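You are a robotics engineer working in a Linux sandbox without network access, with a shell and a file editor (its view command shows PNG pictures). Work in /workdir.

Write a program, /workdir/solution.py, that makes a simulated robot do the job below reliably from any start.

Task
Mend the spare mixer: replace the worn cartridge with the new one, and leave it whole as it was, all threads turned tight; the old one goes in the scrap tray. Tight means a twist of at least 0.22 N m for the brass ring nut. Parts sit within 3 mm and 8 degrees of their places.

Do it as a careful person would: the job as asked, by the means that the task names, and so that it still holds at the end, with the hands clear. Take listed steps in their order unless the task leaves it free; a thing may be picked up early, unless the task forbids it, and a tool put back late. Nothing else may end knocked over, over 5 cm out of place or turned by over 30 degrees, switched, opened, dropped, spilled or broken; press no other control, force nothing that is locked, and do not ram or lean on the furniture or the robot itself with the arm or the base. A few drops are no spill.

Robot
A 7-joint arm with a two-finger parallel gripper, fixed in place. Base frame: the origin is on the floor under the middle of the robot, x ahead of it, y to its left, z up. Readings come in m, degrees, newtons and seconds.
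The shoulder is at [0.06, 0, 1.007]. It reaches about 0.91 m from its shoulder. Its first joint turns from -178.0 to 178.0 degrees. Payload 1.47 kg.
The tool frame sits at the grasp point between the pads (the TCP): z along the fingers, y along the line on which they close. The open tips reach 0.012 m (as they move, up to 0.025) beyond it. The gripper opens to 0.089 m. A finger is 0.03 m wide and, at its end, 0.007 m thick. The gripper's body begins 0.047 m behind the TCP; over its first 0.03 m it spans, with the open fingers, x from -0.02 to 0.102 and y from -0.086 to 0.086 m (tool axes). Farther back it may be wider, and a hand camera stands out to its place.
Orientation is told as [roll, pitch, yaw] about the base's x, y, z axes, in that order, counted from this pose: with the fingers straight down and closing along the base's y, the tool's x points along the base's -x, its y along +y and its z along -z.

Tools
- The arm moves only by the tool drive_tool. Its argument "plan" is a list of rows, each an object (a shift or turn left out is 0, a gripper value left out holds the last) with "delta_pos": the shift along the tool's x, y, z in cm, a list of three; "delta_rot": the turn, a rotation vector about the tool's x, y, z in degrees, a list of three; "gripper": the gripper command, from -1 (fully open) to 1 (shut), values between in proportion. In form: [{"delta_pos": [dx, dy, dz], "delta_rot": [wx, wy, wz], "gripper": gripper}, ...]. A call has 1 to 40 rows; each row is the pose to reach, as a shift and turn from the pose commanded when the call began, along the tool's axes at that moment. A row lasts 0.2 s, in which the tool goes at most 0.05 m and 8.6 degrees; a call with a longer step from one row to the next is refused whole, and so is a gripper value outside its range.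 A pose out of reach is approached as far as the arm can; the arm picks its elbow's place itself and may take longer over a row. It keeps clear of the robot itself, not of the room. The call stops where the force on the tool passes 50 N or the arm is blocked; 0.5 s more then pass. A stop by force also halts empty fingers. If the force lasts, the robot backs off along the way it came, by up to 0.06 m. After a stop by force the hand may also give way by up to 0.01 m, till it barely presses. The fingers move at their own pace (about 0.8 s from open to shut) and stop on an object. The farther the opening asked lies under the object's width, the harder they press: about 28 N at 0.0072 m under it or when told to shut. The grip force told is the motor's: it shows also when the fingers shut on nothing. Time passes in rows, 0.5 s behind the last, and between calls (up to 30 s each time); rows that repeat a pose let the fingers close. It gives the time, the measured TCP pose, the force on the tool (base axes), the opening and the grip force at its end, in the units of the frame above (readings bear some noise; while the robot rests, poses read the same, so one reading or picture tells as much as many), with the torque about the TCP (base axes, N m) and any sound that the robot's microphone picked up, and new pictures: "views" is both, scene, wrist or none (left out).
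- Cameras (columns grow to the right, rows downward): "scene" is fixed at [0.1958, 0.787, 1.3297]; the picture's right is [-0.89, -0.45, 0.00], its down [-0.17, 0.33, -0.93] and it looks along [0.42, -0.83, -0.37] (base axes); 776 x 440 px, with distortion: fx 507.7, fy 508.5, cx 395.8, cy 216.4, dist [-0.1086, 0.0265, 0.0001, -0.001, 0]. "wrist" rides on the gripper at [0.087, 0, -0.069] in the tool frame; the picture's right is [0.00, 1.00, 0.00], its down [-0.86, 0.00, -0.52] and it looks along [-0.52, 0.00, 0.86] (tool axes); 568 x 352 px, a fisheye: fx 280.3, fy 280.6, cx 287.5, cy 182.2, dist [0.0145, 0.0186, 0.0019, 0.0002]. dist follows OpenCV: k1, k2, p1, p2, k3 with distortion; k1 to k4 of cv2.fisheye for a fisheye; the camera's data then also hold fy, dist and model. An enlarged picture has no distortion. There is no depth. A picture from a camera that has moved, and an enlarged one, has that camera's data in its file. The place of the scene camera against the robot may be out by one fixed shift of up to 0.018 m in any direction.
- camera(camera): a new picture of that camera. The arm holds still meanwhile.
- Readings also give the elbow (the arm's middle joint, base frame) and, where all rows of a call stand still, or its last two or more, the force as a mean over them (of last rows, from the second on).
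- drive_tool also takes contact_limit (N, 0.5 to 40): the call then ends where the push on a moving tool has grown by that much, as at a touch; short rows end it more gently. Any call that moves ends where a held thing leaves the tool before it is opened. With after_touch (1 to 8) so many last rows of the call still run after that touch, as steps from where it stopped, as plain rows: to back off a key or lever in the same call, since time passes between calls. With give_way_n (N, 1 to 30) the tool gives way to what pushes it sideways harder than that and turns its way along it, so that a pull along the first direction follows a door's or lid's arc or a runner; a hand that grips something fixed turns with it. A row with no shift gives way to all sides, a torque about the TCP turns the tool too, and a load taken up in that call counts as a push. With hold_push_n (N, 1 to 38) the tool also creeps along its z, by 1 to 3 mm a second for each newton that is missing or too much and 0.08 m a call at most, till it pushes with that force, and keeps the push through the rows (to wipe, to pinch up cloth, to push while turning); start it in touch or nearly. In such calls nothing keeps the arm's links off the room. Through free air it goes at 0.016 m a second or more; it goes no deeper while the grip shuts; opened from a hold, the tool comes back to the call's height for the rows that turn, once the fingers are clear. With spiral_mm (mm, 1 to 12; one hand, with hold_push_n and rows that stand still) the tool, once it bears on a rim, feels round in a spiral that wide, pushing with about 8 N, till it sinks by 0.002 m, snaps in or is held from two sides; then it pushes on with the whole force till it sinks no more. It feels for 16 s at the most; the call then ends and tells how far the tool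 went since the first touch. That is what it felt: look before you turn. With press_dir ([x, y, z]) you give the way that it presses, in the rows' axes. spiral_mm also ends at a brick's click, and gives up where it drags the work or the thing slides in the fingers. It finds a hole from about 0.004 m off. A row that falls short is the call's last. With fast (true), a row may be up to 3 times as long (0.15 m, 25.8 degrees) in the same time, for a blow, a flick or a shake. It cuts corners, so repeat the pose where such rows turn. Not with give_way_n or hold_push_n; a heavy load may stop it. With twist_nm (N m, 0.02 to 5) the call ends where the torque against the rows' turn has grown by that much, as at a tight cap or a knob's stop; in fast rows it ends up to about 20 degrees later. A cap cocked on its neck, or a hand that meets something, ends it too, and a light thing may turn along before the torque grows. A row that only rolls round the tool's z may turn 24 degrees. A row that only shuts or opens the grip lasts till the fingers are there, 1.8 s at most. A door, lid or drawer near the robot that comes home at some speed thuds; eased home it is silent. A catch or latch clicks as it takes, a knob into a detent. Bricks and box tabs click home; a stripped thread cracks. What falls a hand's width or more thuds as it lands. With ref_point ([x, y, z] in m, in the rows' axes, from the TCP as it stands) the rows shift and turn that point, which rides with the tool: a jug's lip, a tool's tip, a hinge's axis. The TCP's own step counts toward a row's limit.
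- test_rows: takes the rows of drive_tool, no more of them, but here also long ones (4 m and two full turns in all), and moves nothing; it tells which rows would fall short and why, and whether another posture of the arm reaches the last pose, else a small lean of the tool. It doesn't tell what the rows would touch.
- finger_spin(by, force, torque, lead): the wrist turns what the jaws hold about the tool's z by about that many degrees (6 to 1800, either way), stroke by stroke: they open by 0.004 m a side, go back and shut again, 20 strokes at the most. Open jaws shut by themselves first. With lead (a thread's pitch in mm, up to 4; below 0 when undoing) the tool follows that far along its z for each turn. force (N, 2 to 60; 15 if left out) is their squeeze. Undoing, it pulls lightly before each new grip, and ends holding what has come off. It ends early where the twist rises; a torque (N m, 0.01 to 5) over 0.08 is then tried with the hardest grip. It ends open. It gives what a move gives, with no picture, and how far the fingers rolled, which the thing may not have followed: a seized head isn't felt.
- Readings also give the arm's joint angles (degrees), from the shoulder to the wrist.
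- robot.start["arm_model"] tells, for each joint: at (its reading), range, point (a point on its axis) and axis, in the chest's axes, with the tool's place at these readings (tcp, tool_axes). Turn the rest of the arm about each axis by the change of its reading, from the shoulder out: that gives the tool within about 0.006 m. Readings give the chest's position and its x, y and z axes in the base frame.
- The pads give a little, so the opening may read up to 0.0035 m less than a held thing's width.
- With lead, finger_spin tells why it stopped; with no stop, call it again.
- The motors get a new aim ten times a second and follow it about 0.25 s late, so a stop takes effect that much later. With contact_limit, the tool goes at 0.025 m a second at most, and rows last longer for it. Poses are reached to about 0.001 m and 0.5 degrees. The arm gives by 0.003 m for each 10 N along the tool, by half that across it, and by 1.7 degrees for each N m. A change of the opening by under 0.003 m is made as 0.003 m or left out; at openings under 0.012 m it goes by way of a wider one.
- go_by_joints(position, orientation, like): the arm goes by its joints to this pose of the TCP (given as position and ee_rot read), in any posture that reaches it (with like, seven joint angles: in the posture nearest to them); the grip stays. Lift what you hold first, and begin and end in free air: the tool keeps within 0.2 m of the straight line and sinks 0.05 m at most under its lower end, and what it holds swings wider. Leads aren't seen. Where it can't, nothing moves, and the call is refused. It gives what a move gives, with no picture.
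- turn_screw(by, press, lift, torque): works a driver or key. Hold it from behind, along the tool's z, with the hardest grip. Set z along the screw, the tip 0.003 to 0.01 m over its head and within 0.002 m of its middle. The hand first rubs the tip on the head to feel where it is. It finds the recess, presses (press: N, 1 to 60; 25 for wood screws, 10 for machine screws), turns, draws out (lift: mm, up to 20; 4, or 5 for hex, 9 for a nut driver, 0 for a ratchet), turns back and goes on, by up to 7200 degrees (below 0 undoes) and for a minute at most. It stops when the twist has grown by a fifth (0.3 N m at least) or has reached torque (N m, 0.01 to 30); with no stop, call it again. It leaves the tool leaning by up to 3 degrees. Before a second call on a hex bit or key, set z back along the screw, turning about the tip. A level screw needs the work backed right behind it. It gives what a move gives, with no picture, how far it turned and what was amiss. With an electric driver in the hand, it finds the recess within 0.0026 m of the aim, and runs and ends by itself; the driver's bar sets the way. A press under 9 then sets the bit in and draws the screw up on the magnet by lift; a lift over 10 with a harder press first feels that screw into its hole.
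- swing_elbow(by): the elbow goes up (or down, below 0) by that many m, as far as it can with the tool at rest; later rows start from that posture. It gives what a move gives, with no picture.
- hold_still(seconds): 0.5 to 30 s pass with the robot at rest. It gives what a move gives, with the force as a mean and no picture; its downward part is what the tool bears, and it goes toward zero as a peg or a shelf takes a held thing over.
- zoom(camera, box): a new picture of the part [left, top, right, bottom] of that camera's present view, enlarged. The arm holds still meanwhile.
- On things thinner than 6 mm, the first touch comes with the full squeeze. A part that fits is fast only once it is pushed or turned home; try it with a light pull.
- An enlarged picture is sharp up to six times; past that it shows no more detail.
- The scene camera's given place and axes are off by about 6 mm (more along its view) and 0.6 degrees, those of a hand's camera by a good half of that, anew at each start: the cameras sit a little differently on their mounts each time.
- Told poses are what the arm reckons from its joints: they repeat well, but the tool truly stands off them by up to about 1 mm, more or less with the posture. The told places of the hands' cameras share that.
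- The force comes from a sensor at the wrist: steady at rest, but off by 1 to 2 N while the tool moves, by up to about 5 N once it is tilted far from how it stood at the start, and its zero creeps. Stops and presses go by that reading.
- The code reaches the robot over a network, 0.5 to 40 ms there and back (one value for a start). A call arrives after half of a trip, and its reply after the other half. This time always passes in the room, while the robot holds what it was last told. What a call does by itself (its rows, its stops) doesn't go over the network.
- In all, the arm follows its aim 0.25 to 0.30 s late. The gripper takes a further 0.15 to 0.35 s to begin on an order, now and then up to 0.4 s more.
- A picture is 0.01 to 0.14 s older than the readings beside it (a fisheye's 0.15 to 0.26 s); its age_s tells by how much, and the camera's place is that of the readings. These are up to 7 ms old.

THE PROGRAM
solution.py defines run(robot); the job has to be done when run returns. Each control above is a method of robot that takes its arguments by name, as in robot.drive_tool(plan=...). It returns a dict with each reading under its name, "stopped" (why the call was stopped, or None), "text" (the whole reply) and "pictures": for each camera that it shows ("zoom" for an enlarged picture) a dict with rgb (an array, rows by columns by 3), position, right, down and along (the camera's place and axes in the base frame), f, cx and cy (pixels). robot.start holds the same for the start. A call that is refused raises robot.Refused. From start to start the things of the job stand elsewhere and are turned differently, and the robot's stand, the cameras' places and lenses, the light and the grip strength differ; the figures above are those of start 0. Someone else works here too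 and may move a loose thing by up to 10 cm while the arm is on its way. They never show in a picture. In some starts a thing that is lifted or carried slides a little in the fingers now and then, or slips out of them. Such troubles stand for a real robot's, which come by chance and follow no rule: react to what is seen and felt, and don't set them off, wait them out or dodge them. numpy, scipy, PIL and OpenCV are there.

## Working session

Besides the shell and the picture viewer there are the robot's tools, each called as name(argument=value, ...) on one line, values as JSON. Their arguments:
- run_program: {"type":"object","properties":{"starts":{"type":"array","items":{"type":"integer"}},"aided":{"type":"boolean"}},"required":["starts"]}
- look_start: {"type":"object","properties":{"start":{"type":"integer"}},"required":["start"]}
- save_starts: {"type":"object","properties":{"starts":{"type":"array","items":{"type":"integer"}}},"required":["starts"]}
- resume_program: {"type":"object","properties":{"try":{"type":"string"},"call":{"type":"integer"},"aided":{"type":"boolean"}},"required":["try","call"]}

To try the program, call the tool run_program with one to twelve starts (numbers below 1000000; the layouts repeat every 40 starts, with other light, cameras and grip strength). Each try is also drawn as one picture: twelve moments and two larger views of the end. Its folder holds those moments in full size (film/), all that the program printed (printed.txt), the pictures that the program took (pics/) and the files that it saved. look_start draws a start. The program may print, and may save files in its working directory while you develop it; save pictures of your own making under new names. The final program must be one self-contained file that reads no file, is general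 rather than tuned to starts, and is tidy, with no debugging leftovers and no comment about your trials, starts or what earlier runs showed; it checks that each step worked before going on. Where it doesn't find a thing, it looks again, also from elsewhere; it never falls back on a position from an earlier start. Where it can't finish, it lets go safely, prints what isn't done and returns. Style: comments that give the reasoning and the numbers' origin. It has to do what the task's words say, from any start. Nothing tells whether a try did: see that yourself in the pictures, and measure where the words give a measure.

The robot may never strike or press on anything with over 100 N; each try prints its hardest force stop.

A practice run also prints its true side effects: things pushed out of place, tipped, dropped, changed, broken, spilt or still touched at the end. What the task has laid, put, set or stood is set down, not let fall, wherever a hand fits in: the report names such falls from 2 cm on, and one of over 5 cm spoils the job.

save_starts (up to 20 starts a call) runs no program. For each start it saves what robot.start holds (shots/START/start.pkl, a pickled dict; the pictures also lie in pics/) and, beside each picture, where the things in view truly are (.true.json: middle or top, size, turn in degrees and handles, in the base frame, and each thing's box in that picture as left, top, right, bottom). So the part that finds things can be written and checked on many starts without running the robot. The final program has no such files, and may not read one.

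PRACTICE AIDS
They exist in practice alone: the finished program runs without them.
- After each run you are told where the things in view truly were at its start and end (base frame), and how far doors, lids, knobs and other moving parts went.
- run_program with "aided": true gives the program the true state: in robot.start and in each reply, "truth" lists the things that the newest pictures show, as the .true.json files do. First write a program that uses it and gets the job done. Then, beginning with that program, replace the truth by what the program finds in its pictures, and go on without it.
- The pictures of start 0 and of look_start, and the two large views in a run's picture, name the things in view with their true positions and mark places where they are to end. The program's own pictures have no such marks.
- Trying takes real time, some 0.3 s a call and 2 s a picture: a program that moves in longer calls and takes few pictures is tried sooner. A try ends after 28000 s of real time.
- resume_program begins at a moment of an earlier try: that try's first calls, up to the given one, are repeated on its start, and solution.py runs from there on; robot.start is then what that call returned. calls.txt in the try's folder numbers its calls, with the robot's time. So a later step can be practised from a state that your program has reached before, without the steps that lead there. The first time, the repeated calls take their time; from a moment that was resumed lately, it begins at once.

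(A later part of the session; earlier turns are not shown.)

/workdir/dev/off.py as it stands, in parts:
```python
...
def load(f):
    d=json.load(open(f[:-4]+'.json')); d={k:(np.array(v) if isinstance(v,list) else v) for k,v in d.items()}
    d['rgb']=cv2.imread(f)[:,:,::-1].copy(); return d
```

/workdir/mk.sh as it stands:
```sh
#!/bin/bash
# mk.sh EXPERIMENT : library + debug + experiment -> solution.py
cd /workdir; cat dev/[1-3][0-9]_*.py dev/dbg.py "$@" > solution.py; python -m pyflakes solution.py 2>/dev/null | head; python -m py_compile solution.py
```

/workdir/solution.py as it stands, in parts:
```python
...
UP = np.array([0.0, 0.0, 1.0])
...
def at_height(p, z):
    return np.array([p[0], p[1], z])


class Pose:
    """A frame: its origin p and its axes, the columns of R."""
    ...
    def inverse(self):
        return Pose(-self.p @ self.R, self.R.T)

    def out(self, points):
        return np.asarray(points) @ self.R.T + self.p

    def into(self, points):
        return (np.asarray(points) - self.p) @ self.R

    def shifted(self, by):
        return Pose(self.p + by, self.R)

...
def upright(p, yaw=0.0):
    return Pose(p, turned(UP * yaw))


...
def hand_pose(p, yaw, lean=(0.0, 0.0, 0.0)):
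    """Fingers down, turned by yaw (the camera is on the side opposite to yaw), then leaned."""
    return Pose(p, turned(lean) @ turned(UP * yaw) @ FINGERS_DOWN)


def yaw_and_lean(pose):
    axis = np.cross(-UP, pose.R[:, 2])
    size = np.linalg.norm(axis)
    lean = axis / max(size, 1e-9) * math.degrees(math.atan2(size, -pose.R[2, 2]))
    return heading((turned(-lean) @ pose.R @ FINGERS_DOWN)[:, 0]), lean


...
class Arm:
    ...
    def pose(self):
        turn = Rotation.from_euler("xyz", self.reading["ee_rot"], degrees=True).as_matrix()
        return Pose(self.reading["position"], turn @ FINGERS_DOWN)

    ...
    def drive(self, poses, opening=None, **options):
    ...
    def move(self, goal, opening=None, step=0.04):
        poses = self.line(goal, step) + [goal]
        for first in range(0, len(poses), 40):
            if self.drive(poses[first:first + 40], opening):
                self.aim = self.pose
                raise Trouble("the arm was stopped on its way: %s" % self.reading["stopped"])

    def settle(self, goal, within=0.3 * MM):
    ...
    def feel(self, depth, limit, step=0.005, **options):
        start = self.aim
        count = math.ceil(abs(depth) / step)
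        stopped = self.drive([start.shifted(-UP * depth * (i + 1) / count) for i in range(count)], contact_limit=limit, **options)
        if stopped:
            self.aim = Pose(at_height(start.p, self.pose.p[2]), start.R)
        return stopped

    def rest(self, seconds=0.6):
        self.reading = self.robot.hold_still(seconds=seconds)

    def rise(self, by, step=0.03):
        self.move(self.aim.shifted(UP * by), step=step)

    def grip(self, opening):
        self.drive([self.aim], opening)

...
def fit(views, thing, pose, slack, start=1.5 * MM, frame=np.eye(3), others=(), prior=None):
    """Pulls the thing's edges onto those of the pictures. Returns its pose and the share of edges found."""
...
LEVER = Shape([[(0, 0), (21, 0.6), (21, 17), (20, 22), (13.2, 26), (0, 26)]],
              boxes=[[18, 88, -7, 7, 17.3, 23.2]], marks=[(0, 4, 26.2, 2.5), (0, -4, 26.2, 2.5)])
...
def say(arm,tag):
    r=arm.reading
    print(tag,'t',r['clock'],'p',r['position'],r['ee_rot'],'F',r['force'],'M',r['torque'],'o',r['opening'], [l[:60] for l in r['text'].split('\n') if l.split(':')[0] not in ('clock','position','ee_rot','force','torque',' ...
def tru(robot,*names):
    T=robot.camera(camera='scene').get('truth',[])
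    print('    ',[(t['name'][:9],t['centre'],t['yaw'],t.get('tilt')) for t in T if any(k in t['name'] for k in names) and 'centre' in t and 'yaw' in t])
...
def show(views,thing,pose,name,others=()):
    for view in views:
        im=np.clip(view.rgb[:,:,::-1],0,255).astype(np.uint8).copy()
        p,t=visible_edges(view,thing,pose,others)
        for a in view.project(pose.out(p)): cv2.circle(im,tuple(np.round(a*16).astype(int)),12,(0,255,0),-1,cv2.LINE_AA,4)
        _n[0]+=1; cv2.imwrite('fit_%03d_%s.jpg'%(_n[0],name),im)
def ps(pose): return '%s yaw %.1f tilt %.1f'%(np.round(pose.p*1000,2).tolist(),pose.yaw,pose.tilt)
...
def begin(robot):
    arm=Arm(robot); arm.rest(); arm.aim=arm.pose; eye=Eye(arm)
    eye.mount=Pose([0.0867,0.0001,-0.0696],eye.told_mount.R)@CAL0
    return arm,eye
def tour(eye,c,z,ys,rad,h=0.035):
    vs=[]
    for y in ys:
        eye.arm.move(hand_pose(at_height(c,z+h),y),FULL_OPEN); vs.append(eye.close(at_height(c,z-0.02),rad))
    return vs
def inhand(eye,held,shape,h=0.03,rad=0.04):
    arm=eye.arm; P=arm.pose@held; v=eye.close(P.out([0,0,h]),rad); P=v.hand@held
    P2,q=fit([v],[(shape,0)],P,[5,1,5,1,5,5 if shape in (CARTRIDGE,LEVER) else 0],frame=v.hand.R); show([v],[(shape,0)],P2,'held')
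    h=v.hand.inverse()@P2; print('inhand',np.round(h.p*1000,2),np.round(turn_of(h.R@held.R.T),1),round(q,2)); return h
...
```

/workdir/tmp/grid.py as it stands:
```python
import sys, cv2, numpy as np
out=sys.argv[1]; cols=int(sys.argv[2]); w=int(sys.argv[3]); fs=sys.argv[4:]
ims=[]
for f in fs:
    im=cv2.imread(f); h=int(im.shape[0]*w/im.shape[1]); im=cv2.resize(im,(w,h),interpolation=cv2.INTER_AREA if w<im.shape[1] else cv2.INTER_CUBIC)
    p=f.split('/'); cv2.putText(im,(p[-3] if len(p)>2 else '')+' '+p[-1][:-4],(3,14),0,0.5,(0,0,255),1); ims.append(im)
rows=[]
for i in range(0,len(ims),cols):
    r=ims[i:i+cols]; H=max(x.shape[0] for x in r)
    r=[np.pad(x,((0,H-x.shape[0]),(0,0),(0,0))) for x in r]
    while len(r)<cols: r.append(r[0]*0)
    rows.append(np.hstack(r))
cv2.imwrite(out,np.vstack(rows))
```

```bash
cd /workdir; cat runs/025_start0/printed.txt | head -30
```

```text
dome [660.43, -120.11, 864.94] yaw 0.0 tilt 0.0 0.7394328505269734
(4, array([ 0.4,  0.1, -0.2]))
grip t 726.2 p [0.6599, -0.1202, 0.9053] [-0.1, 0.2, 179.8] F [0.1, 0.0, -0.1] M [0.03, 0.02, 0.01] o 0.0539 ['mean force: [0.2, -0.1, -0.04]']
inhand [ 0.07  0.34 40.3 ] [-0.  0. -0.] 0.7
up t 729.2 p [0.6592, -0.1201, 1.08] [-0.1, 0.2, 179.8] F [-0.1, 0.0, -0.7] M [0.0, -0.03, 0.0] o 0.0539 []
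over t 731.3 p [0.6721, 0.0941, 1.0797] [0.2, 0.0, -145.1] F [-0.2, -0.3, -0.5] M [0.05, -0.04, 0.0] o 0.0539 []
inhand [1.000e-02 3.700e-01 4.031e+01] [-0. -0.  0.] 0.7
(1, array([0.1, 0.2, 0.2]))
touch [  0.    0.6 106.5] [0.0, -0.5, 0.3] [0.06, -0.01, 0.01] 0.0539 stopped in row 15: the force on the tool changed b 
push [  0.    0.6 106.4] [0.1, -0.5, 1.8] [0.12, -0.01, 0.0] 0.0539  
push [-1.000e-01  6.000e-01  1.063e+02] [-0.2, -0.6, 3.3] [0.14, 0.03, 0.0] 0.0539  
push [-1.000e-01  6.000e-01  1.063e+02] [-0.8, -0.7, 4.6] [0.14, 0.03, 0.0] 0.0539  
push [ -0.2   0.5 106.3] [-1.3, -0.7, 5.8] [0.13, 0.05, 0.01] 0.0539  
push [ -0.2   0.5 106.3] [-1.6, -0.8, 7.0] [0.13, 0.07, 0.01] 0.0539  
push [ -0.2   0.5 106.2] [-2.1, -0.9, 8.4] [0.13, 0.08, 0.0] 0.0539  
push [ -0.3   0.6 106.2] [-2.3, -1.0, 9.6] [0.12, 0.14, 0.0] 0.0539  
push [ -0.3   0.7 106.2] [-2.7, -1.0, 10.8] [0.1, 0.13, 0.01] 0.0539  
push [ -0.3   0.7 106.2] [-3.1, -1.1, 12.1] [0.12, 0.16, 0.01] 0.0539  
push [ -0.4   0.7 106.1] [-3.4, -1.2, 13.2] [0.12, 0.16, 0.01] 0.0539  
     [('chrome do', [0.672, 0.096, 0.995], -110.0, 0), ('mixer lev', [0.554, -0.258, 0.878], -145.0, 0)]
relax [ -0.4   0.7 106.1] [-3.3, -1.1, 13.2] [0.1, 0.17, 0.01] 0.0539  
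lever [581.33, -239.64, 864.85] yaw -145.0 tilt 0.0 0.6982765608658443
(4, array([-0.3,  0.3, -0.3]))
grip t 778.5 p [0.5818, -0.2397, 0.8913] [-0.2, -0.4, -145.0] F [0.2, -0.2, 0.2] M [0.03, 0.02, 0.01] o 0.0416 ['mean force: [0.2, -0.18, 0.13]']
inhand [1.000e-02 3.200e-01 2.605e+01] [-0.1  0.4 -0.2] 0.68
Traceback (most recent call last):
```

```bash
cd /workdir; tail -1 runs/025_start0/calls.txt
cat > dev/e18.py <<'EOF'
def run(robot):
    arm,eye=begin(robot)
    body=upright([0.67206,0.0943,0.8648],-144.9)
    def rep(t,held):
        r=arm.reading; print(t,np.round(body.into((arm.pose@held).p)*1000,1),r['force'],r['torque'],r['opening'],(r['stopped'] or '')[:50],r.get('heard',''))
    def push(held):
        for f in (10,15,20,25,30):
            arm.drive([arm.aim]*8,hold_push_n=f); rep('push %d'%f,held); arm.aim=Pose(at_height(arm.aim.p,arm.pose.p[2]),arm.aim.R)
            print(arm.reading['text'].split('\n')[-1][:100])
    arm.grip(0.07)
    arm.move(hand_pose(at_height(arm.aim.p,1.09),-145));arm.move(hand_pose(at_height(body.p,1.09),-145))
    arm.settle(hand_pose(at_height(body.p,1.011),-145)); arm.grip(0); held=arm.pose.inverse()@body.shifted(UP*0.1063); push(held); tru(robot,'dome')
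    arm.grip(0.07); arm.rise(0.06)
    for shape,name,P,top,gz,w,seat,g in ((LEVER,'lever',upright([0.6526,-0.2023,0.865],-152),0.891,0.026,0.06,0.154,-152),):
        arm.move(hand_pose(at_height(body.p,1.09),-145)); arm.move(hand_pose(at_height(P.p,1.09),-145))
        vs=tour(eye,P.p,top,(g+60,g),0.05,0.045)
        P,q=fit(vs,[(shape,0)],P,[3,3,2,0,0,4 if shape is LEVER else 0]); print(name,ps(P),q); show(vs,[(shape,0)],P,name)
        arm.move(hand_pose(at_height(P.p,top+0.03),g),w)
        print(arm.settle(hand_pose(P.p+UP*gz,g))); arm.grip(0); arm.rest(); say(arm,'grip')
        held=arm.pose.inverse()@P
        zc=0.865+0.175+gz
        arm.move(hand_pose(at_height(P.p,zc),g)); say(arm,'up')
        arm.move(hand_pose(at_height(body.p,zc),-145)); say(arm,'over')
        held=inhand(eye,held,shape,0.02,0.05)
        Q=Pose(body.out([0,0,0.175]),body.R if shape is LEVER else arm.pose.R@held.R)@held.inverse()
        print(arm.settle(hand_pose(Q.p,yaw_and_lean(Q)[0])))
        st=arm.feel(0.175-seat+0.002,3); rep('touch',held)
        push(held)
        tru(robot,'dome','lever')
        arm.grip(w); arm.move(hand_pose(at_height(body.p,1.09),-145))
    tru(robot,'dome','lever','spare')
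EOF
./mk.sh dev/e18.py
```

```text
561 781.3 s drive_tool
```

resume_program(try="025_start0", call=561, aided=true)

```text
start 0: the program ran to its end; ended at 866 s after 57 calls; force stops 0; side effects: none; picture: runs/026_start0/film.png
truly, at the start (base frame, m): spare mixer middle [0.628, 0.064, 0.928], turned -145.0 degrees; new cartridge middle [0.543, 0.258, 0.897], turned 66.0 degrees; chrome dome middle [0.672, 0.095, 0.994], turned -145.0 degrees; mixer lever middle [0.644, 0.076, 1.032], turned -145.0 degrees; mixer scrap top [0.639, 0.318, 0.869], turned -32.0 degrees
truly, at the end (base frame, m): spare mixer middle [0.628, 0.064, 0.928], turned -145.0 degrees; new cartridge middle [0.671, 0.097, 1.002], turned -144.0 degrees; brass ring nut middle [0.672, 0.095, 0.993], turned -21.0 degrees; chrome dome middle [0.672, 0.095, 0.994], turned -110.0 degrees; mixer lever middle [0.512, -0.174, 0.878], turned -172.0 degrees; worn cartridge middle [0.649, 0.239, 0.897], turned -145.0 degrees; mixer scrap top [0.639, 0.318, 0.869], turned -32.0 degrees; water bottle cap middle [0.88, -0.09, 1.075], turned -90.0 degrees; scrap tray middle [0.639, 0.318, 0.876], turned -32.0 degrees; water bottle middle [0.88, -0.09, 0.971], turned -90.0 degrees; milk pan lid middle [0.87, 0.326, 0.957], turned -90.0 degrees; milk pan middle [0.87, 0.26, 0.904], turned -90.0 degrees; kettle switch middle [0.978, 0.182, 0.903], turned to 0.0 degrees (shut 0.0, open 14.0); kettle lid middle [1.076, 0.234, 1.08], turned to -0.0 degrees (shut 0.0, open 82.0); kettle middle [1.075, 0.206, 0.979], turned -90.0 degrees; kitchen scale tare button middle [1.014, -0.135, 0.884], slid to -0.0 (shut 0.0, open 0.002)
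truly, parts that move: kettle switch turns from 0 (shut) to 14 (open) degrees: 0 at the start, 0 to 0 on the way, 0 at the end; kettle lid turns from 0 (shut) to 82 (open) degrees: -0 at the start, -0 to -0 on the way, -0 at the end; kitchen scale tare button slides from 0 (shut) to 2 (open) mm: -0 at the start, -0 to -0 on the way, -0 at the end; dishwasher program dial turns from 0 (shut) to 240 (open) degrees: 0 at the start, 0 to 0 on the way, 0 at the end
push 10 [ -0.5   0.2 106.1] [-2.2, -0.9, 10.0] [0.06, 0.19, 0.01] 0.0539  
chest axes: [[1.0, 0.0, 0.0003], [0.0, 1.0, 0.0], [-0.0003, 0.0, 1.0]]
push 15 [ -0.7   0.5 106.1] [-3.8, -1.3, 14.9] [0.09, 0.19, 0.01] 0.0539  
chest axes: [[1.0, 0.0, 0.0004], [0.0, 1.0, 0.0001], [-0.0004, -0.0001, 1.0]]
push 20 [ -1.2   0.3 102.1] [-4.1, -0.4, 18.2] [0.1, 0.14, -0.03] 0.0539  snap
heard: snap
push 25 [-2.7  0.3 86.3] [-1.6, -0.2, 18.9] [0.14, 0.16, -0.01] 0.0539  
chest axes: [[1.0, 0.0, 0.0005], [0.0, 1.0, 0.0001], [-0.0005, -0.0001, 1.0]]
push 30 [-3.1  0.4 84.9] [-6.7, -1.1, 29.9] [0.26, 0.42, 0.02] 0.0539  
chest axes: [[1.0, 0.0, 0.0009], [0.0, 1.0, 0.0001], [-0.0009, -0.0001, 1.0]]
     [('chrome do', [0.672, 0.095, 0.994], -110.0, 0)]
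lever [653.3, -200.66, 864.6] yaw -151.9 tilt 0.0 0.010182826109222314
(4, array([-0.4, -1.4,  4.2]))
grip t 837.6 p [0.6525, -0.2002, 0.8899] [0.1, 0.0, -152.1] F [-0.4, -0.1, 0.3] M [0.02, -0.08, 0.0] o 0.0 ['mean force: [-0.39, -0.18, 0.24]']
up t 839.4 p [0.6552, -0.1997, 1.053] [0.1, 0.1, -152.1] F [0.1, -0.1, -0.1] M [0.02, 0.0, 0.01] o 0.0 []
over t 841.7 p [0.6759, 0.0903, 1.0541] [0.7, -0.2, -145.7] F [1.9, -7.2, 1.0] M [-0.14, -0.09, 0.03] o 0.0 []
inhand [ 0.94  1.03 26.52] [ 0.  -0.6  0. ] 0.11
(4, array([ 0. , -0.8,  0.2]))
touch [  0.3  -0.9 166.7] [0.2, -0.1, 0.6] [0.01, 0.0, 0.0] 0.0 stopped in row 4: the force on the tool changed by 
push 10 [  0.2  -0.8 166.6] [-1.2, -0.5, 10.3] [-0.02, 0.05, 0.0] 0.0  
chest axes: [[1.0, 0.0, 0.0003], [0.0, 1.0, 0.0], [-0.0003, 0.0, 1.0]]
push 15 [  0.3  -0.8 166.6] [-3.1, 0.2, 14.2] [-0.01, 0.09, -0.02] 0.0  
chest axes: [[1.0, 0.0, 0.0004], [0.0, 1.0, 0.0], [-0.0004, 0.0, 1.0]]
push 20 [  0.2  -0.8 166.6] [-3.8, -0.8, 19.9] [-0.05, 0.11, 0.01] 0.0  
chest axes: [[1.0, 0.0, 0.0006], [0.0, 1.0, 0.0001], [-0.0006, -0.0001, 1.0]]
push 25 [ 1.000e-01 -8.000e-01  1.666e+02] [-5.8, -0.2, 25.6] [-0.05, 0.16, -0.02] 0.0  
chest axes: [[1.0, 0.0, 0.0007], [0.0, 1.0, 0.0001], [-0.0007, -0.0001, 1.0]]
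push 30 [ 1.000e-01 -8.000e-01  1.666e+02] [-6.1, -1.2, 30.3] [-0.08, 0.19, -0.01] 0.0  
chest axes: [[1.0, 0.0, 0.0009], [0.0, 1.0, 0.0001], [-0.0009, -0.0001, 1.0]]
     [('chrome do', [0.672, 0.095, 0.994], -110.0, 0), ('mixer lev', [0.512, -0.174, 0.878], -172.0, 180)]
     [('spare mix', [0.628, 0.064, 0.928], -145.0, 0), ('chrome do', [0.672, 0.095, 0.994], -110.0, 0), ('mixer lev', [0.512, -0.174, 0.878], -172.0, 180)]
```

```bash
cd /workdir; cat runs/026_start0/printed.txt | head -50
```

```text
push 10 [ -0.5   0.2 106.1] [-2.2, -0.9, 10.0] [0.06, 0.19, 0.01] 0.0539  
chest axes: [[1.0, 0.0, 0.0003], [0.0, 1.0, 0.0], [-0.0003, 0.0, 1.0]]
push 15 [ -0.7   0.5 106.1] [-3.8, -1.3, 14.9] [0.09, 0.19, 0.01] 0.0539  
chest axes: [[1.0, 0.0, 0.0004], [0.0, 1.0, 0.0001], [-0.0004, -0.0001, 1.0]]
push 20 [ -1.2   0.3 102.1] [-4.1, -0.4, 18.2] [0.1, 0.14, -0.03] 0.0539  snap
heard: snap
push 25 [-2.7  0.3 86.3] [-1.6, -0.2, 18.9] [0.14, 0.16, -0.01] 0.0539  
chest axes: [[1.0, 0.0, 0.0005], [0.0, 1.0, 0.0001], [-0.0005, -0.0001, 1.0]]
push 30 [-3.1  0.4 84.9] [-6.7, -1.1, 29.9] [0.26, 0.42, 0.02] 0.0539  
chest axes: [[1.0, 0.0, 0.0009], [0.0, 1.0, 0.0001], [-0.0009, -0.0001, 1.0]]
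     [('chrome do', [0.672, 0.095, 0.994], -110.0, 0)]
lever [653.3, -200.66, 864.6] yaw -151.9 tilt 0.0 0.010182826109222314
(4, array([-0.4, -1.4,  4.2]))
grip t 837.6 p [0.6525, -0.2002, 0.8899] [0.1, 0.0, -152.1] F [-0.4, -0.1, 0.3] M [0.02, -0.08, 0.0] o 0.0 ['mean force: [-0.39, -0.18, 0.24]']
up t 839.4 p [0.6552, -0.1997, 1.053] [0.1, 0.1, -152.1] F [0.1, -0.1, -0.1] M [0.02, 0.0, 0.01] o 0.0 []
over t 841.7 p [0.6759, 0.0903, 1.0541] [0.7, -0.2, -145.7] F [1.9, -7.2, 1.0] M [-0.14, -0.09, 0.03] o 0.0 []
inhand [ 0.94  1.03 26.52] [ 0.  -0.6  0. ] 0.11
(4, array([ 0. , -0.8,  0.2]))
touch [  0.3  -0.9 166.7] [0.2, -0.1, 0.6] [0.01, 0.0, 0.0] 0.0 stopped in row 4: the force on the tool changed by 
push 10 [  0.2  -0.8 166.6] [-1.2, -0.5, 10.3] [-0.02, 0.05, 0.0] 0.0  
chest axes: [[1.0, 0.0, 0.0003], [0.0, 1.0, 0.0], [-0.0003, 0.0, 1.0]]
push 15 [  0.3  -0.8 166.6] [-3.1, 0.2, 14.2] [-0.01, 0.09, -0.02] 0.0  
chest axes: [[1.0, 0.0, 0.0004], [0.0, 1.0, 0.0], [-0.0004, 0.0, 1.0]]
push 20 [  0.2  -0.8 166.6] [-3.8, -0.8, 19.9] [-0.05, 0.11, 0.01] 0.0  
chest axes: [[1.0, 0.0, 0.0006], [0.0, 1.0, 0.0001], [-0.0006, -0.0001, 1.0]]
push 25 [ 1.000e-01 -8.000e-01  1.666e+02] [-5.8, -0.2, 25.6] [-0.05, 0.16, -0.02] 0.0  
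chest axes: [[1.0, 0.0, 0.0007], [0.0, 1.0, 0.0001], [-0.0007, -0.0001, 1.0]]
push 30 [ 1.000e-01 -8.000e-01  1.666e+02] [-6.1, -1.2, 30.3] [-0.08, 0.19, -0.01] 0.0  
chest axes: [[1.0, 0.0, 0.0009], [0.0, 1.0, 0.0001], [-0.0009, -0.0001, 1.0]]
     [('chrome do', [0.672, 0.095, 0.994], -110.0, 0), ('mixer lev', [0.512, -0.174, 0.878], -172.0, 180)]
     [('spare mix', [0.628, 0.064, 0.928], -145.0, 0), ('chrome do', [0.672, 0.095, 0.994], -110.0, 0), ('mixer lev', [0.512, -0.174, 0.878], -172.0, 180)]
```

```bash
cd /workdir; python tmp/grid.py tmp/g.jpg 3 560 runs/026_start0/fit_00[12]*.jpg runs/025_start0/film/$(ls runs/025_start0/film | tail -1); ls runs/025_start0/film
```

```text
00_631s.png
01_631s.png
02_665s.png
03_665s.png
04_700s.png
05_700s.png
06_740s.png
07_740s.png
08_751s.png
09_751s.png
10_781s.png
11_781s.png
```

View /workdir/runs/026_start0/film.png

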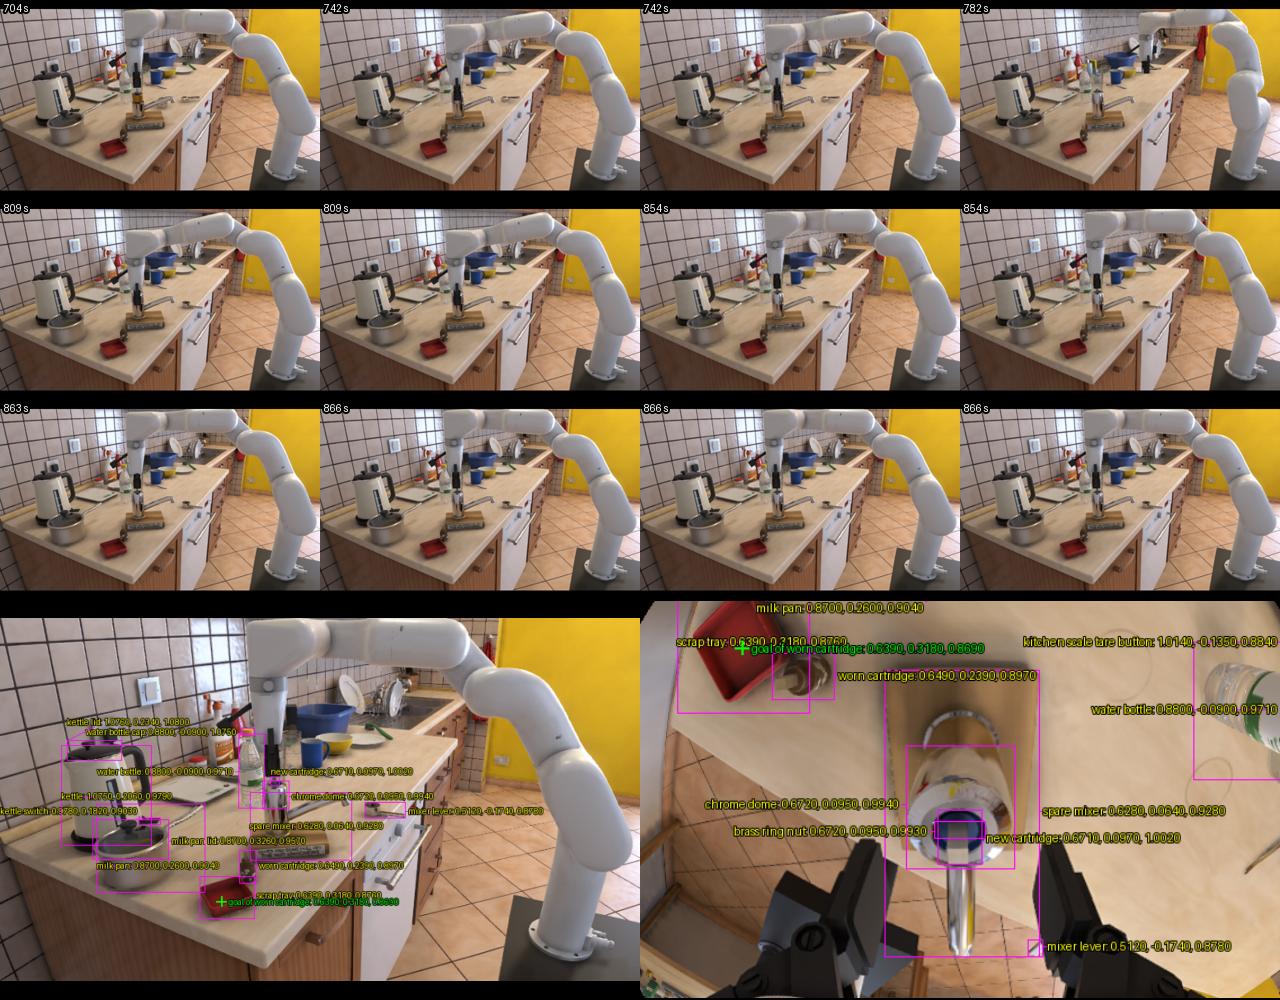

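View /workdir/tmp/g.jpg

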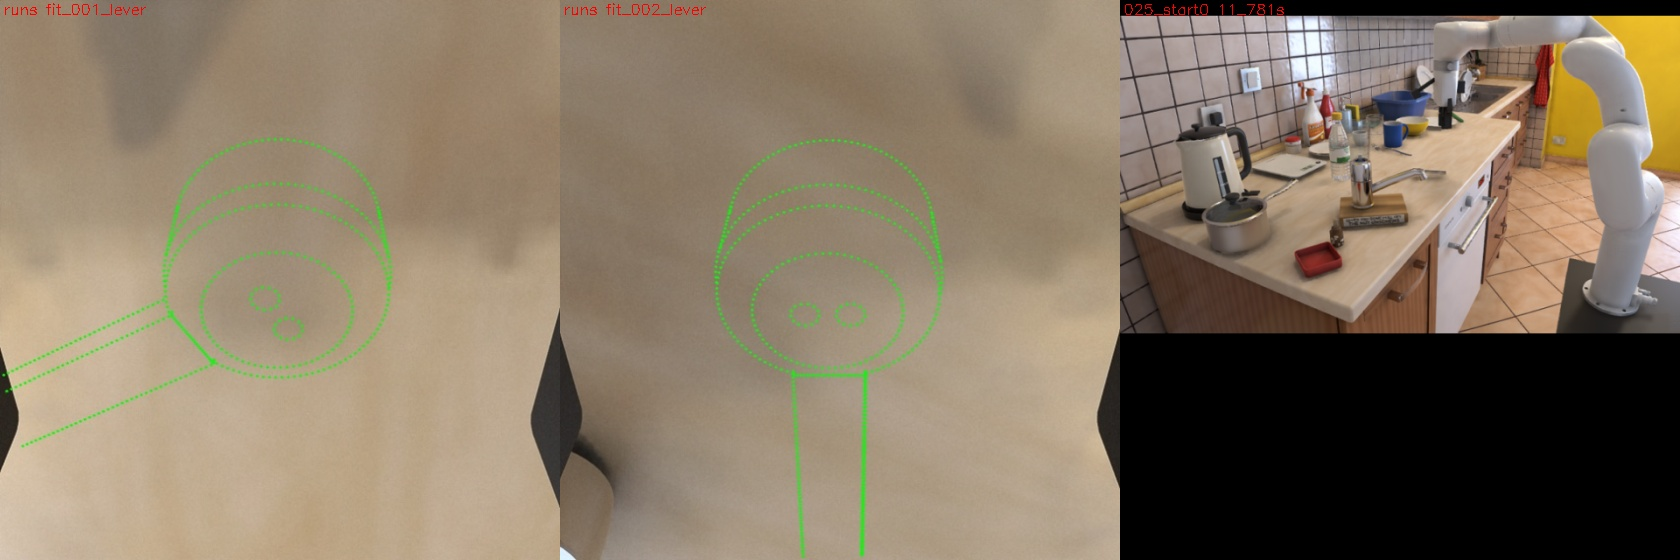

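```bash
cd /workdir; tail -4 runs/025_start0/calls.txt
cat > dev/e19.py <<'EOF'
def run(robot):
    arm,eye=begin(robot)
    body=upright([0.67206,0.0943,0.8648],-144.9)
    def rep(t,held):
        r=arm.reading; print(t,np.round(body.into((arm.pose@held).p)*1000,1),r['force'],r['torque'],r['opening'],(r['stopped'] or '')[:50],r.get('heard',''))
    def push(held,fs):
        for f in fs:
            arm.drive([arm.aim]*8,hold_push_n=f); rep('push %d'%f,held); arm.aim=Pose(at_height(arm.aim.p,arm.pose.p[2]),arm.aim.R)
            if arm.reading.get('heard'): break
    P=upright([0.58133,-0.23964,0.86485],-145); held=arm.pose.inverse()@P; shape=LEVER; g=-145
    arm.rise(0.01); arm.move(hand_pose([0.66,-0.05,0.90],g)); say(arm,'low')
    zc=0.865+0.18+0.026
    arm.move(hand_pose([0.66,-0.05,zc],g)); say(arm,'up')
    arm.move(hand_pose(at_height(body.p,zc),-145)); say(arm,'over')
    held=inhand(eye,held,shape,0.02,0.05)
    Q=Pose(body.out([0,0,0.175]),body.R)@held.inverse()
    print(arm.settle(hand_pose(Q.p,yaw_and_lean(Q)[0])))
    st=arm.feel(0.025,3); rep('touch',held)
    push(held,(5,8,11,14,17))
    tru(robot,'dome','lever')
    arm.grip(0.06); arm.move(hand_pose(at_height(body.p,1.08),-145))
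    tru(robot,'dome','lever','spare')
EOF
./mk.sh dev/e19.py
```

```text
558 778.5 s hold_still
559 779.6 s hold_still
560 779.6 s zoom
561 781.3 s drive_tool
```

resume_program(try="025_start0", call=560, aided=true)

```text
start 0: the program ran to its end; ended at 808 s after 22 calls; force stops 0; side effects: none; picture: runs/027_start0/film.png
truly, at the start (base frame, m): spare mixer middle [0.628, 0.064, 0.928], turned -145.0 degrees; new cartridge middle [0.543, 0.258, 0.897], turned 66.0 degrees; chrome dome middle [0.672, 0.095, 0.994], turned -145.0 degrees; mixer lever middle [0.644, 0.076, 1.032], turned -145.0 degrees; mixer scrap top [0.639, 0.318, 0.869], turned -32.0 degrees
truly, at the end (base frame, m): spare mixer middle [0.628, 0.064, 0.928], turned -145.0 degrees; new cartridge middle [0.671, 0.097, 1.002], turned -144.0 degrees; brass ring nut middle [0.672, 0.095, 0.993], turned -21.0 degrees; chrome dome middle [0.672, 0.095, 0.995], turned -110.0 degrees; mixer lever middle [0.645, 0.077, 1.033], turned -146.0 degrees; worn cartridge middle [0.649, 0.239, 0.897], turned -145.0 degrees; mixer scrap top [0.639, 0.318, 0.869], turned -32.0 degrees; water bottle cap middle [0.88, -0.09, 1.075], turned -90.0 degrees; scrap tray middle [0.639, 0.318, 0.876], turned -32.0 degrees; water bottle middle [0.88, -0.09, 0.971], turned -90.0 degrees; milk pan lid middle [0.87, 0.326, 0.957], turned -90.0 degrees; milk pan middle [0.87, 0.26, 0.904], turned -90.0 degrees; kettle switch middle [0.978, 0.182, 0.903], turned to 0.0 degrees (shut 0.0, open 14.0); kettle lid middle [1.076, 0.234, 1.08], turned to -0.0 degrees (shut 0.0, open 82.0); kettle middle [1.075, 0.206, 0.979], turned -90.0 degrees
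truly, parts that move: kettle switch turns from 0 (shut) to 14 (open) degrees: 0 at the start, 0 to 0 on the way, 0 at the end; kettle lid turns from 0 (shut) to 82 (open) degrees: -0 at the start, -0 to -0 on the way, -0 at the end; kitchen scale tare button slides from 0 (shut) to 2 (open) mm: -0 at the start, -0 to -0 on the way, -0 at the end; dishwasher program dial turns from 0 (shut) to 240 (open) degrees: 0 at the start, 0 to 0 on the way, 0 at the end
low t 783.6 p [0.6597, -0.0499, 0.8995] [-0.1, 0.1, -145.1] F [0.1, 0.0, -0.7] M [0.01, -0.01, 0.0] o 0.0416 []
up t 785.4 p [0.6599, -0.0505, 1.0706] [0.0, 0.2, -145.1] F [0.2, -0.3, -0.6] M [0.05, 0.01, 0.0] o 0.0416 []
over t 786.9 p [0.6726, 0.0948, 1.07] [-0.1, 0.1, -145.0] F [0.3, 0.2, -1.4] M [-0.02, 0.01, 0.0] o 0.0416 []
inhand [ 0.03  0.28 26.27] [-0.1  0.5 -0.3] 0.64
(2, array([0.1, 0.2, 0.4]))
touch [ -0.4   0.3 155.3] [-0.2, -0.3, 0.4] [0.08, -0.02, 0.0] 0.0416 stopped in row 5: the force on the tool changed by 
push 5 [ -0.4   0.3 155.2] [-0.2, -0.3, 4.2] [0.06, 0.06, 0.01] 0.0416  
push 8 [ -0.4   0.3 155.2] [-0.2, -0.2, 6.7] [0.05, 0.14, 0.01] 0.0416  
push 11 [ -0.5   0.3 155.1] [-0.9, -0.5, 10.2] [0.08, 0.18, 0.01] 0.0416  
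push 14 [ -0.6   0.3 155. ] [-2.0, -0.7, 12.7] [0.11, 0.16, 0.0] 0.0416  
push 17 [ -0.6   0.5 155. ] [-3.2, -0.9, 15.3] [0.09, 0.15, 0.0] 0.0416  
     [('chrome do', [0.672, 0.095, 0.995], -110.0, 0), ('mixer lev', [0.645, 0.077, 1.033], -146.0, 0)]
     [('spare mix', [0.628, 0.064, 0.928], -145.0, 0), ('chrome do', [0.672, 0.095, 0.995], -110.0, 0), ('mixer lev', [0.645, 0.077, 1.033], -146.0, 0)]
```

```bash
cd /workdir; tail -1 runs/027_start0/calls.txt; cat > dev/e20.py <<'EOF'
def run(robot):
    arm,eye=begin(robot)
    body=upright([0.67206,0.0943,0.8648],-144.9)
    def rep(t):
        r=arm.reading; print(t,np.round(body.into(arm.pose.p)*1000,1),r['force'],r['torque'],r['opening'],(r['stopped'] or '')[:50],r.get('heard',''))
    def push(fs):
        for f in fs:
            arm.drive([arm.aim]*8,hold_push_n=f); rep('push %d'%f); arm.aim=Pose(at_height(arm.aim.p,arm.pose.p[2]),arm.aim.R)
            if arm.reading.get('heard'): break
    def press(top,w,fs):
        arm.move(hand_pose(at_height(body.p,1.085),-145),w); arm.settle(hand_pose(body.p+UP*(top+0.03),-145)); arm.feel(0.012,3); rep('touch'); push(fs)
        arm.rise(0.008); arm.feel(0.015,3); rep('touch again'); arm.rise(0.015)
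    def pull(n):
        for k in range(n):
            arm.drive([arm.aim.shifted(UP*0.002)]*2); rep('pull')
            if arm.reading.get('heard'): break
    press(0.181,0.012,(16,19,22,25,28,31,34))
    tru(robot,'dome','lever')
    arm.grip(0.06); arm.settle(hand_pose(body.p+UP*0.178,-145)); arm.grip(0); pull(8); arm.move(hand_pose(body.p+UP*0.21,-145))
    arm.move(hand_pose([0.66,-0.05,1.075],-145)); arm.move(hand_pose([0.66,-0.05,0.90],-145)); arm.feel(0.02,2); arm.grip(0.06); arm.move(hand_pose([0.66,-0.05,1.085],-145))
    press(0.154,0.026,(12,15,18,21,24,28))
    tru(robot,'dome','lever')
    arm.grip(0.07); arm.settle(hand_pose(body.p+UP*0.145,-145)); arm.grip(0); pull(8)
EOF
./mk.sh dev/e20.py
```

```text
582 808.3 s camera
```

resume_program(try="027_start0", call=582, aided=true)

```text
start 0: the program ran to its end; ended at 874 s after 51 calls; force stops 0; side effects: mixer dome is still touched; picture: runs/028_start0/film.png
truly, at the start (base frame, m): spare mixer middle [0.628, 0.064, 0.928], turned -145.0 degrees; new cartridge middle [0.543, 0.258, 0.897], turned 66.0 degrees; chrome dome middle [0.672, 0.095, 0.994], turned -145.0 degrees; mixer lever middle [0.644, 0.076, 1.032], turned -145.0 degrees; mixer scrap top [0.639, 0.318, 0.869], turned -32.0 degrees
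truly, at the end (base frame, m): spare mixer middle [0.628, 0.064, 0.928], turned -145.0 degrees; new cartridge middle [0.671, 0.097, 1.002], turned -144.0 degrees; brass ring nut middle [0.672, 0.095, 0.993], turned -21.0 degrees; chrome dome middle [0.672, 0.095, 0.999], turned -110.0 degrees; mixer lever middle [0.633, -0.068, 0.878], turned -146.0 degrees; worn cartridge middle [0.649, 0.239, 0.897], turned -145.0 degrees; mixer scrap top [0.639, 0.318, 0.869], turned -32.0 degrees; scrap tray middle [0.639, 0.318, 0.876], turned -32.0 degrees; water bottle cap middle [0.88, -0.09, 1.075], turned -90.0 degrees; water bottle middle [0.88, -0.09, 0.971], turned -90.0 degrees; milk pan lid middle [0.87, 0.326, 0.957], turned -90.0 degrees; milk pan middle [0.87, 0.26, 0.904], turned -90.0 degrees; kettle switch middle [0.978, 0.182, 0.903], turned to 0.0 degrees (shut 0.0, open 14.0); kettle middle [1.075, 0.206, 0.979], turned -90.0 degrees; kettle lid middle [1.076, 0.234, 1.08], turned to -0.0 degrees (shut 0.0, open 82.0); measuring jug middle [0.93, -0.26, 0.937], turned -90.0 degrees
truly, parts that move: dishwasher program dial turns from 0 (shut) to 240 (open) degrees: 0 at the start, 0 to 0 on the way, 0 at the end; kettle switch turns from 0 (shut) to 14 (open) degrees: 0 at the start, 0 to 0 on the way, 0 at the end; kettle lid turns from 0 (shut) to 82 (open) degrees: -0 at the start, -0 to -0 on the way, -0 at the end; kitchen scale tare button slides from 0 (shut) to 2 (open) mm: -0 at the start, -0 to -0 on the way, -0 at the end
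touch [-3.000e-01 -2.000e-01  2.061e+02] [-0.1, -0.2, 1.0] [0.01, -0.01, 0.0] 0.0123 stopped in row 3: the force on the tool changed by 
push 16 [ -0.   -0.3 205.7] [-1.3, -0.6, 16.3] [-0.02, 0.12, 0.01] 0.0123  
push 19 [ -0.   -0.3 205.7] [-1.6, -0.9, 18.5] [0.01, 0.15, 0.01] 0.0123  
push 22 [  0.5  -0.7 204.6] [-1.7, -0.6, 21.7] [-0.05, 0.19, 0.0] 0.0128  snap
touch again [  0.6  -0.8 204.9] [-0.9, -0.6, 1.5] [0.07, -0.02, 0.0] 0.0123 stopped in row 2: the force on the tool changed by 
     [('chrome do', [0.672, 0.095, 0.995], -110.0, 0), ('mixer lev', [0.644, 0.077, 1.032], -146.0, 0)]
pull [ -0.2  -0.2 177.6] [-0.4, 0.0, -4.3] [0.0, -0.07, 0.0] 0.0416  
pull [ -0.2  -0.2 177.6] [-1.5, -0.3, -10.0] [0.01, -0.07, 0.0] 0.0416  
pull [ -0.2  -0.2 177.6] [-2.2, -0.3, -14.7] [0.0, -0.13, -0.01] 0.0416  
pull [ -0.3  -0.2 177.6] [-1.4, -0.4, -17.0] [0.02, -0.16, -0.01] 0.0416  
pull [-1.000e-01 -1.000e-01  1.875e+02] [0.4, -0.1, -0.8] [0.04, 0.03, 0.0] 0.0416  pop
touch [-0.000e+00 -1.000e-01  1.782e+02] [0.4, -0.1, 0.7] [0.04, 0.04, 0.0] 0.0255 stopped in row 3: the force on the tool changed by 
push 12 [ -0.3  -0.2 177.8] [-1.4, -0.6, 11.6] [0.06, 0.15, 0.0] 0.026  
push 15 [-5.000e-01  1.000e-01  1.777e+02] [-2.9, 0.1, 15.1] [0.05, 0.16, 0.0] 0.026  
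push 18 [  0.   -0.4 176.9] [-3.9, -1.0, 17.4] [0.08, 0.21, 0.02] 0.0264  snap
touch again [  0.2  -0.3 177.2] [0.3, -0.4, 0.8] [0.07, -0.02, -0.01] 0.0255 stopped in row 2: the force on the tool changed by 
     [('chrome do', [0.672, 0.095, 0.994], -110.0, 0), ('mixer lev', [0.633, -0.068, 0.878], -146.0, 0)]
pull [ -0.    0.  145.6] [0.0, -0.1, -4.1] [0.01, -0.09, 0.0] 0.0539  
pull [-1.000e-01 -1.000e-01  1.456e+02] [-0.5, -0.1, -9.5] [-0.02, -0.13, -0.02] 0.0539  
pull [ -0.3  -0.2 151.3] [-0.4, 0.3, -0.5] [-0.03, -0.08, 0.0] 0.0539  pop
```

```bash
cd /workdir; cat runs/028_start0/printed.txt | head -22
```

```text
touch [-3.000e-01 -2.000e-01  2.061e+02] [-0.1, -0.2, 1.0] [0.01, -0.01, 0.0] 0.0123 stopped in row 3: the force on the tool changed by 
push 16 [ -0.   -0.3 205.7] [-1.3, -0.6, 16.3] [-0.02, 0.12, 0.01] 0.0123  
push 19 [ -0.   -0.3 205.7] [-1.6, -0.9, 18.5] [0.01, 0.15, 0.01] 0.0123  
push 22 [  0.5  -0.7 204.6] [-1.7, -0.6, 21.7] [-0.05, 0.19, 0.0] 0.0128  snap
touch again [  0.6  -0.8 204.9] [-0.9, -0.6, 1.5] [0.07, -0.02, 0.0] 0.0123 stopped in row 2: the force on the tool changed by 
     [('chrome do', [0.672, 0.095, 0.995], -110.0, 0), ('mixer lev', [0.644, 0.077, 1.032], -146.0, 0)]
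pull [ -0.2  -0.2 177.6] [-0.4, 0.0, -4.3] [0.0, -0.07, 0.0] 0.0416  
pull [ -0.2  -0.2 177.6] [-1.5, -0.3, -10.0] [0.01, -0.07, 0.0] 0.0416  
pull [ -0.2  -0.2 177.6] [-2.2, -0.3, -14.7] [0.0, -0.13, -0.01] 0.0416  
pull [ -0.3  -0.2 177.6] [-1.4, -0.4, -17.0] [0.02, -0.16, -0.01] 0.0416  
pull [-1.000e-01 -1.000e-01  1.875e+02] [0.4, -0.1, -0.8] [0.04, 0.03, 0.0] 0.0416  pop
touch [-0.000e+00 -1.000e-01  1.782e+02] [0.4, -0.1, 0.7] [0.04, 0.04, 0.0] 0.0255 stopped in row 3: the force on the tool changed by 
push 12 [ -0.3  -0.2 177.8] [-1.4, -0.6, 11.6] [0.06, 0.15, 0.0] 0.026  
push 15 [-5.000e-01  1.000e-01  1.777e+02] [-2.9, 0.1, 15.1] [0.05, 0.16, 0.0] 0.026  
push 18 [  0.   -0.4 176.9] [-3.9, -1.0, 17.4] [0.08, 0.21, 0.02] 0.0264  snap
touch again [  0.2  -0.3 177.2] [0.3, -0.4, 0.8] [0.07, -0.02, -0.01] 0.0255 stopped in row 2: the force on the tool changed by 
     [('chrome do', [0.672, 0.095, 0.994], -110.0, 0), ('mixer lev', [0.633, -0.068, 0.878], -146.0, 0)]
pull [ -0.    0.  145.6] [0.0, -0.1, -4.1] [0.01, -0.09, 0.0] 0.0539  
pull [-1.000e-01 -1.000e-01  1.456e+02] [-0.5, -0.1, -9.5] [-0.02, -0.13, -0.02] 0.0539  
pull [ -0.3  -0.2 151.3] [-0.4, 0.3, -0.5] [-0.03, -0.08, 0.0] 0.0539  pop
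```

```bash
cd /workdir
python - <<'EOF'
import pickle,numpy as np
for s in range(40):
    d=pickle.load(open(f'/workdir/shots/{s}/start.pkl','rb')); p=d['position']
    print(s,np.round(p,2),round(np.degrees(np.arctan2(p[1],p[0]-0.06))),d['joint angles'])
EOF
grep -A7 "^27 " tmp/truths.txt
```

```text
0 [0.29 0.26 1.27] 49 [51.8, -11.8, -2.0, 76.9, -0.5, 114.9, -130.4]
1 [0.37 0.28 1.2 ] 42 [41.3, -6.2, 0.2, 84.5, 0.0, 101.7, -138.4]
2 [0.39 0.29 1.2 ] 42 [39.9, -1.8, 1.7, 80.1, 0.1, 101.8, -138.3]
3 [0.3  0.11 1.27] 24 [74.7, -31.2, -25.5, 87.0, -15.0, 120.8, -135.2]
4 [0.31 0.07 1.3 ] 16 [70.8, -27.7, -27.5, 78.3, -15.4, 125.7, -143.0]
5 [0.3  0.33 1.21] 54 [52.8, -7.5, 1.3, 84.6, 0.1, 102.9, -125.8]
6 [ 0.43 -0.08  1.22] -12 [-107.6, -38.4, 53.1, 83.5, 33.9, 117.2, 135.7]
7 [0.3  0.11 1.28] 25 [65.8, -28.8, -21.2, 86.8, -11.6, 119.6, -138.9]
8 [ 0.3  -0.11  1.3 ] -23 [-40.1, -22.2, 9.4, 79.3, 4.2, 122.6, 150.9]
9 [ 0.35 -0.13  1.28] -25 [-39.8, -16.6, 10.3, 79.7, 3.4, 116.5, 151.6]
10 [ 0.38 -0.27  1.21] -40 [-22.5, -4.6, -16.4, 81.3, -1.3, 103.0, 140.8]
11 [ 0.37 -0.13  1.2 ] -22 [-112.3, -47.2, 43.5, 95.6, 34.9, 117.7, 118.3]
12 [ 0.32 -0.02  1.27] -4 [-90.4, -45.4, 32.1, 88.0, 29.0, 128.8, 132.5]
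13 [ 0.3  -0.11  1.28] -23 [-93.2, -35.3, 31.3, 83.8, 21.7, 125.4, 126.2]
14 [0.4  0.31 1.17] 42 [41.0, 0.6, 1.4, 82.1, 0.0, 97.3, -137.6]
15 [0.31 0.06 1.29] 14 [82.2, -34.5, -30.7, 82.8, -20.8, 125.8, -136.4]
16 [0.3  0.12 1.27] 28 [67.5, -29.2, -20.7, 88.5, -11.4, 118.7, -136.3]
17 [0.32 0.22 1.28] 40 [48.0, -11.1, -6.4, 74.5, -1.4, 116.5, -139.0]
18 [0.38 0.1  1.2 ] 18 [75.2, -30.7, -35.7, 98.8, -18.1, 106.0, -141.6]
19 [ 0.34 -0.13  1.29] -26 [-38.7, -16.6, 8.8, 78.2, 2.9, 118.2, 151.2]
20 [ 0.38 -0.09  1.22] -15 [-111.8, -49.0, 42.9, 90.9, 37.7, 122.9, 122.3]
21 [0.21 0.24 1.28] 57 [55.7, -21.2, 1.2, 82.9, 0.3, 118.2, -123.2]
22 [0.39 0.06 1.24] 10 [100.1, -41.1, -43.9, 87.0, -32.1, 120.8, -133.6]
23 [ 0.36 -0.21  1.24] -35 [-31.2, -12.8, -2.6, 84.0, -0.6, 108.8, 146.0]
24 [0.3  0.32 1.22] 53 [52.4, -8.4, 0.8, 83.2, 0.1, 105.2, -126.8]
25 [ 0.32 -0.22  1.25] -40 [-33.6, -15.7, -4.8, 85.9, -1.4, 109.8, 141.3]
26 [0.4  0.24 1.25] 35 [35.7, -1.3, -0.9, 69.9, 0.0, 111.4, -145.2]
27 [ 0.36 -0.03  1.19] -5 [-82.4, -46.5, 37.2, 102.9, 28.7, 114.3, 137.9]
28 [0.38 0.1  1.26] 17 [91.0, -28.1, -43.6, 81.4, -21.6, 117.9, -139.6]
29 [0.29 0.12 1.27] 28 [65.5, -28.8, -19.8, 88.4, -10.7, 118.5, -137.1]
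30 [0.3  0.12 1.29] 27 [66.9, -25.5, -21.4, 80.9, -10.8, 122.7, -138.4]
31 [ 0.26 -0.19  1.3 ] -43 [-33.4, -20.2, -5.4, 77.8, -2.2, 122.2, 140.3]
32 [0.41 0.23 1.22] 33 [33.1, -4.3, 0.3, 78.5, 0.0, 105.8, -146.7]
33 [0.46 0.04 1.2 ] 6 [122.5, -56.8, -48.8, 83.0, -52.8, 127.8, -128.5]
34 [ 0.4  -0.08  1.2 ] -14 [-40.1, -20.2, 19.3, 97.7, 6.7, 101.4, 159.4]
35 [0.34 0.19 1.25] 33 [59.8, -16.6, -19.1, 84.1, -5.7, 111.6, -140.7]
36 [ 0.46 -0.04  1.19] -6 [105.9, -53.2, -51.6, 84.4, -48.7, 123.6, -143.2]
37 [ 0.29 -0.26  1.27] -48 [-46.4, -12.1, -1.6, 78.6, -0.4, 113.5, 132.0]
38 [0.31 0.1  1.21] 22 [67.1, -38.7, -23.0, 104.8, -15.1, 110.8, -136.6]
39 [0.33 0.33 1.21] 50 [49.2, -4.5, 1.2, 81.9, 0.0, 102.6, -129.5]
27 [0.3591, -0.0273, 1.1947] [0.0, 0.1, 0.0] cam [ 0.3904 -0.4593  1.2556] [-0.0001, -0.0001, 1.007]
     spare mixer [0.548, 0.317, 0.928] [0.228, 0.12, 0.126] -29.0 [0.865, 0.991]
     new cartridge [0.37, 0.407, 0.897] [0.03, 0.033, 0.064] -104.0 [0.865, 0.929]
     chrome dome [0.501, 0.344, 0.994] [0.053, 0.053, 0.047] -29.0 [0.97, 1.017]
     mixer lever [0.53, 0.328, 1.032] [0.109, 0.042, 0.026] -29.0 [1.019, 1.045]
     mixer scrap [0.412, 0.504, 0.869] [0.074, 0.074] -9.0 None
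28 [0.3794, 0.0975, 1.2609] [0.0, 0.0, -0.1] cam [ 0.0828 -0.4843  1.3472] [-0.0001, -0.0001, 1.007]
     spare mixer [0.578, -0.041, 0.928] [0.228, 0.12, 0.126] -87.0 [0.865, 0.991]
```

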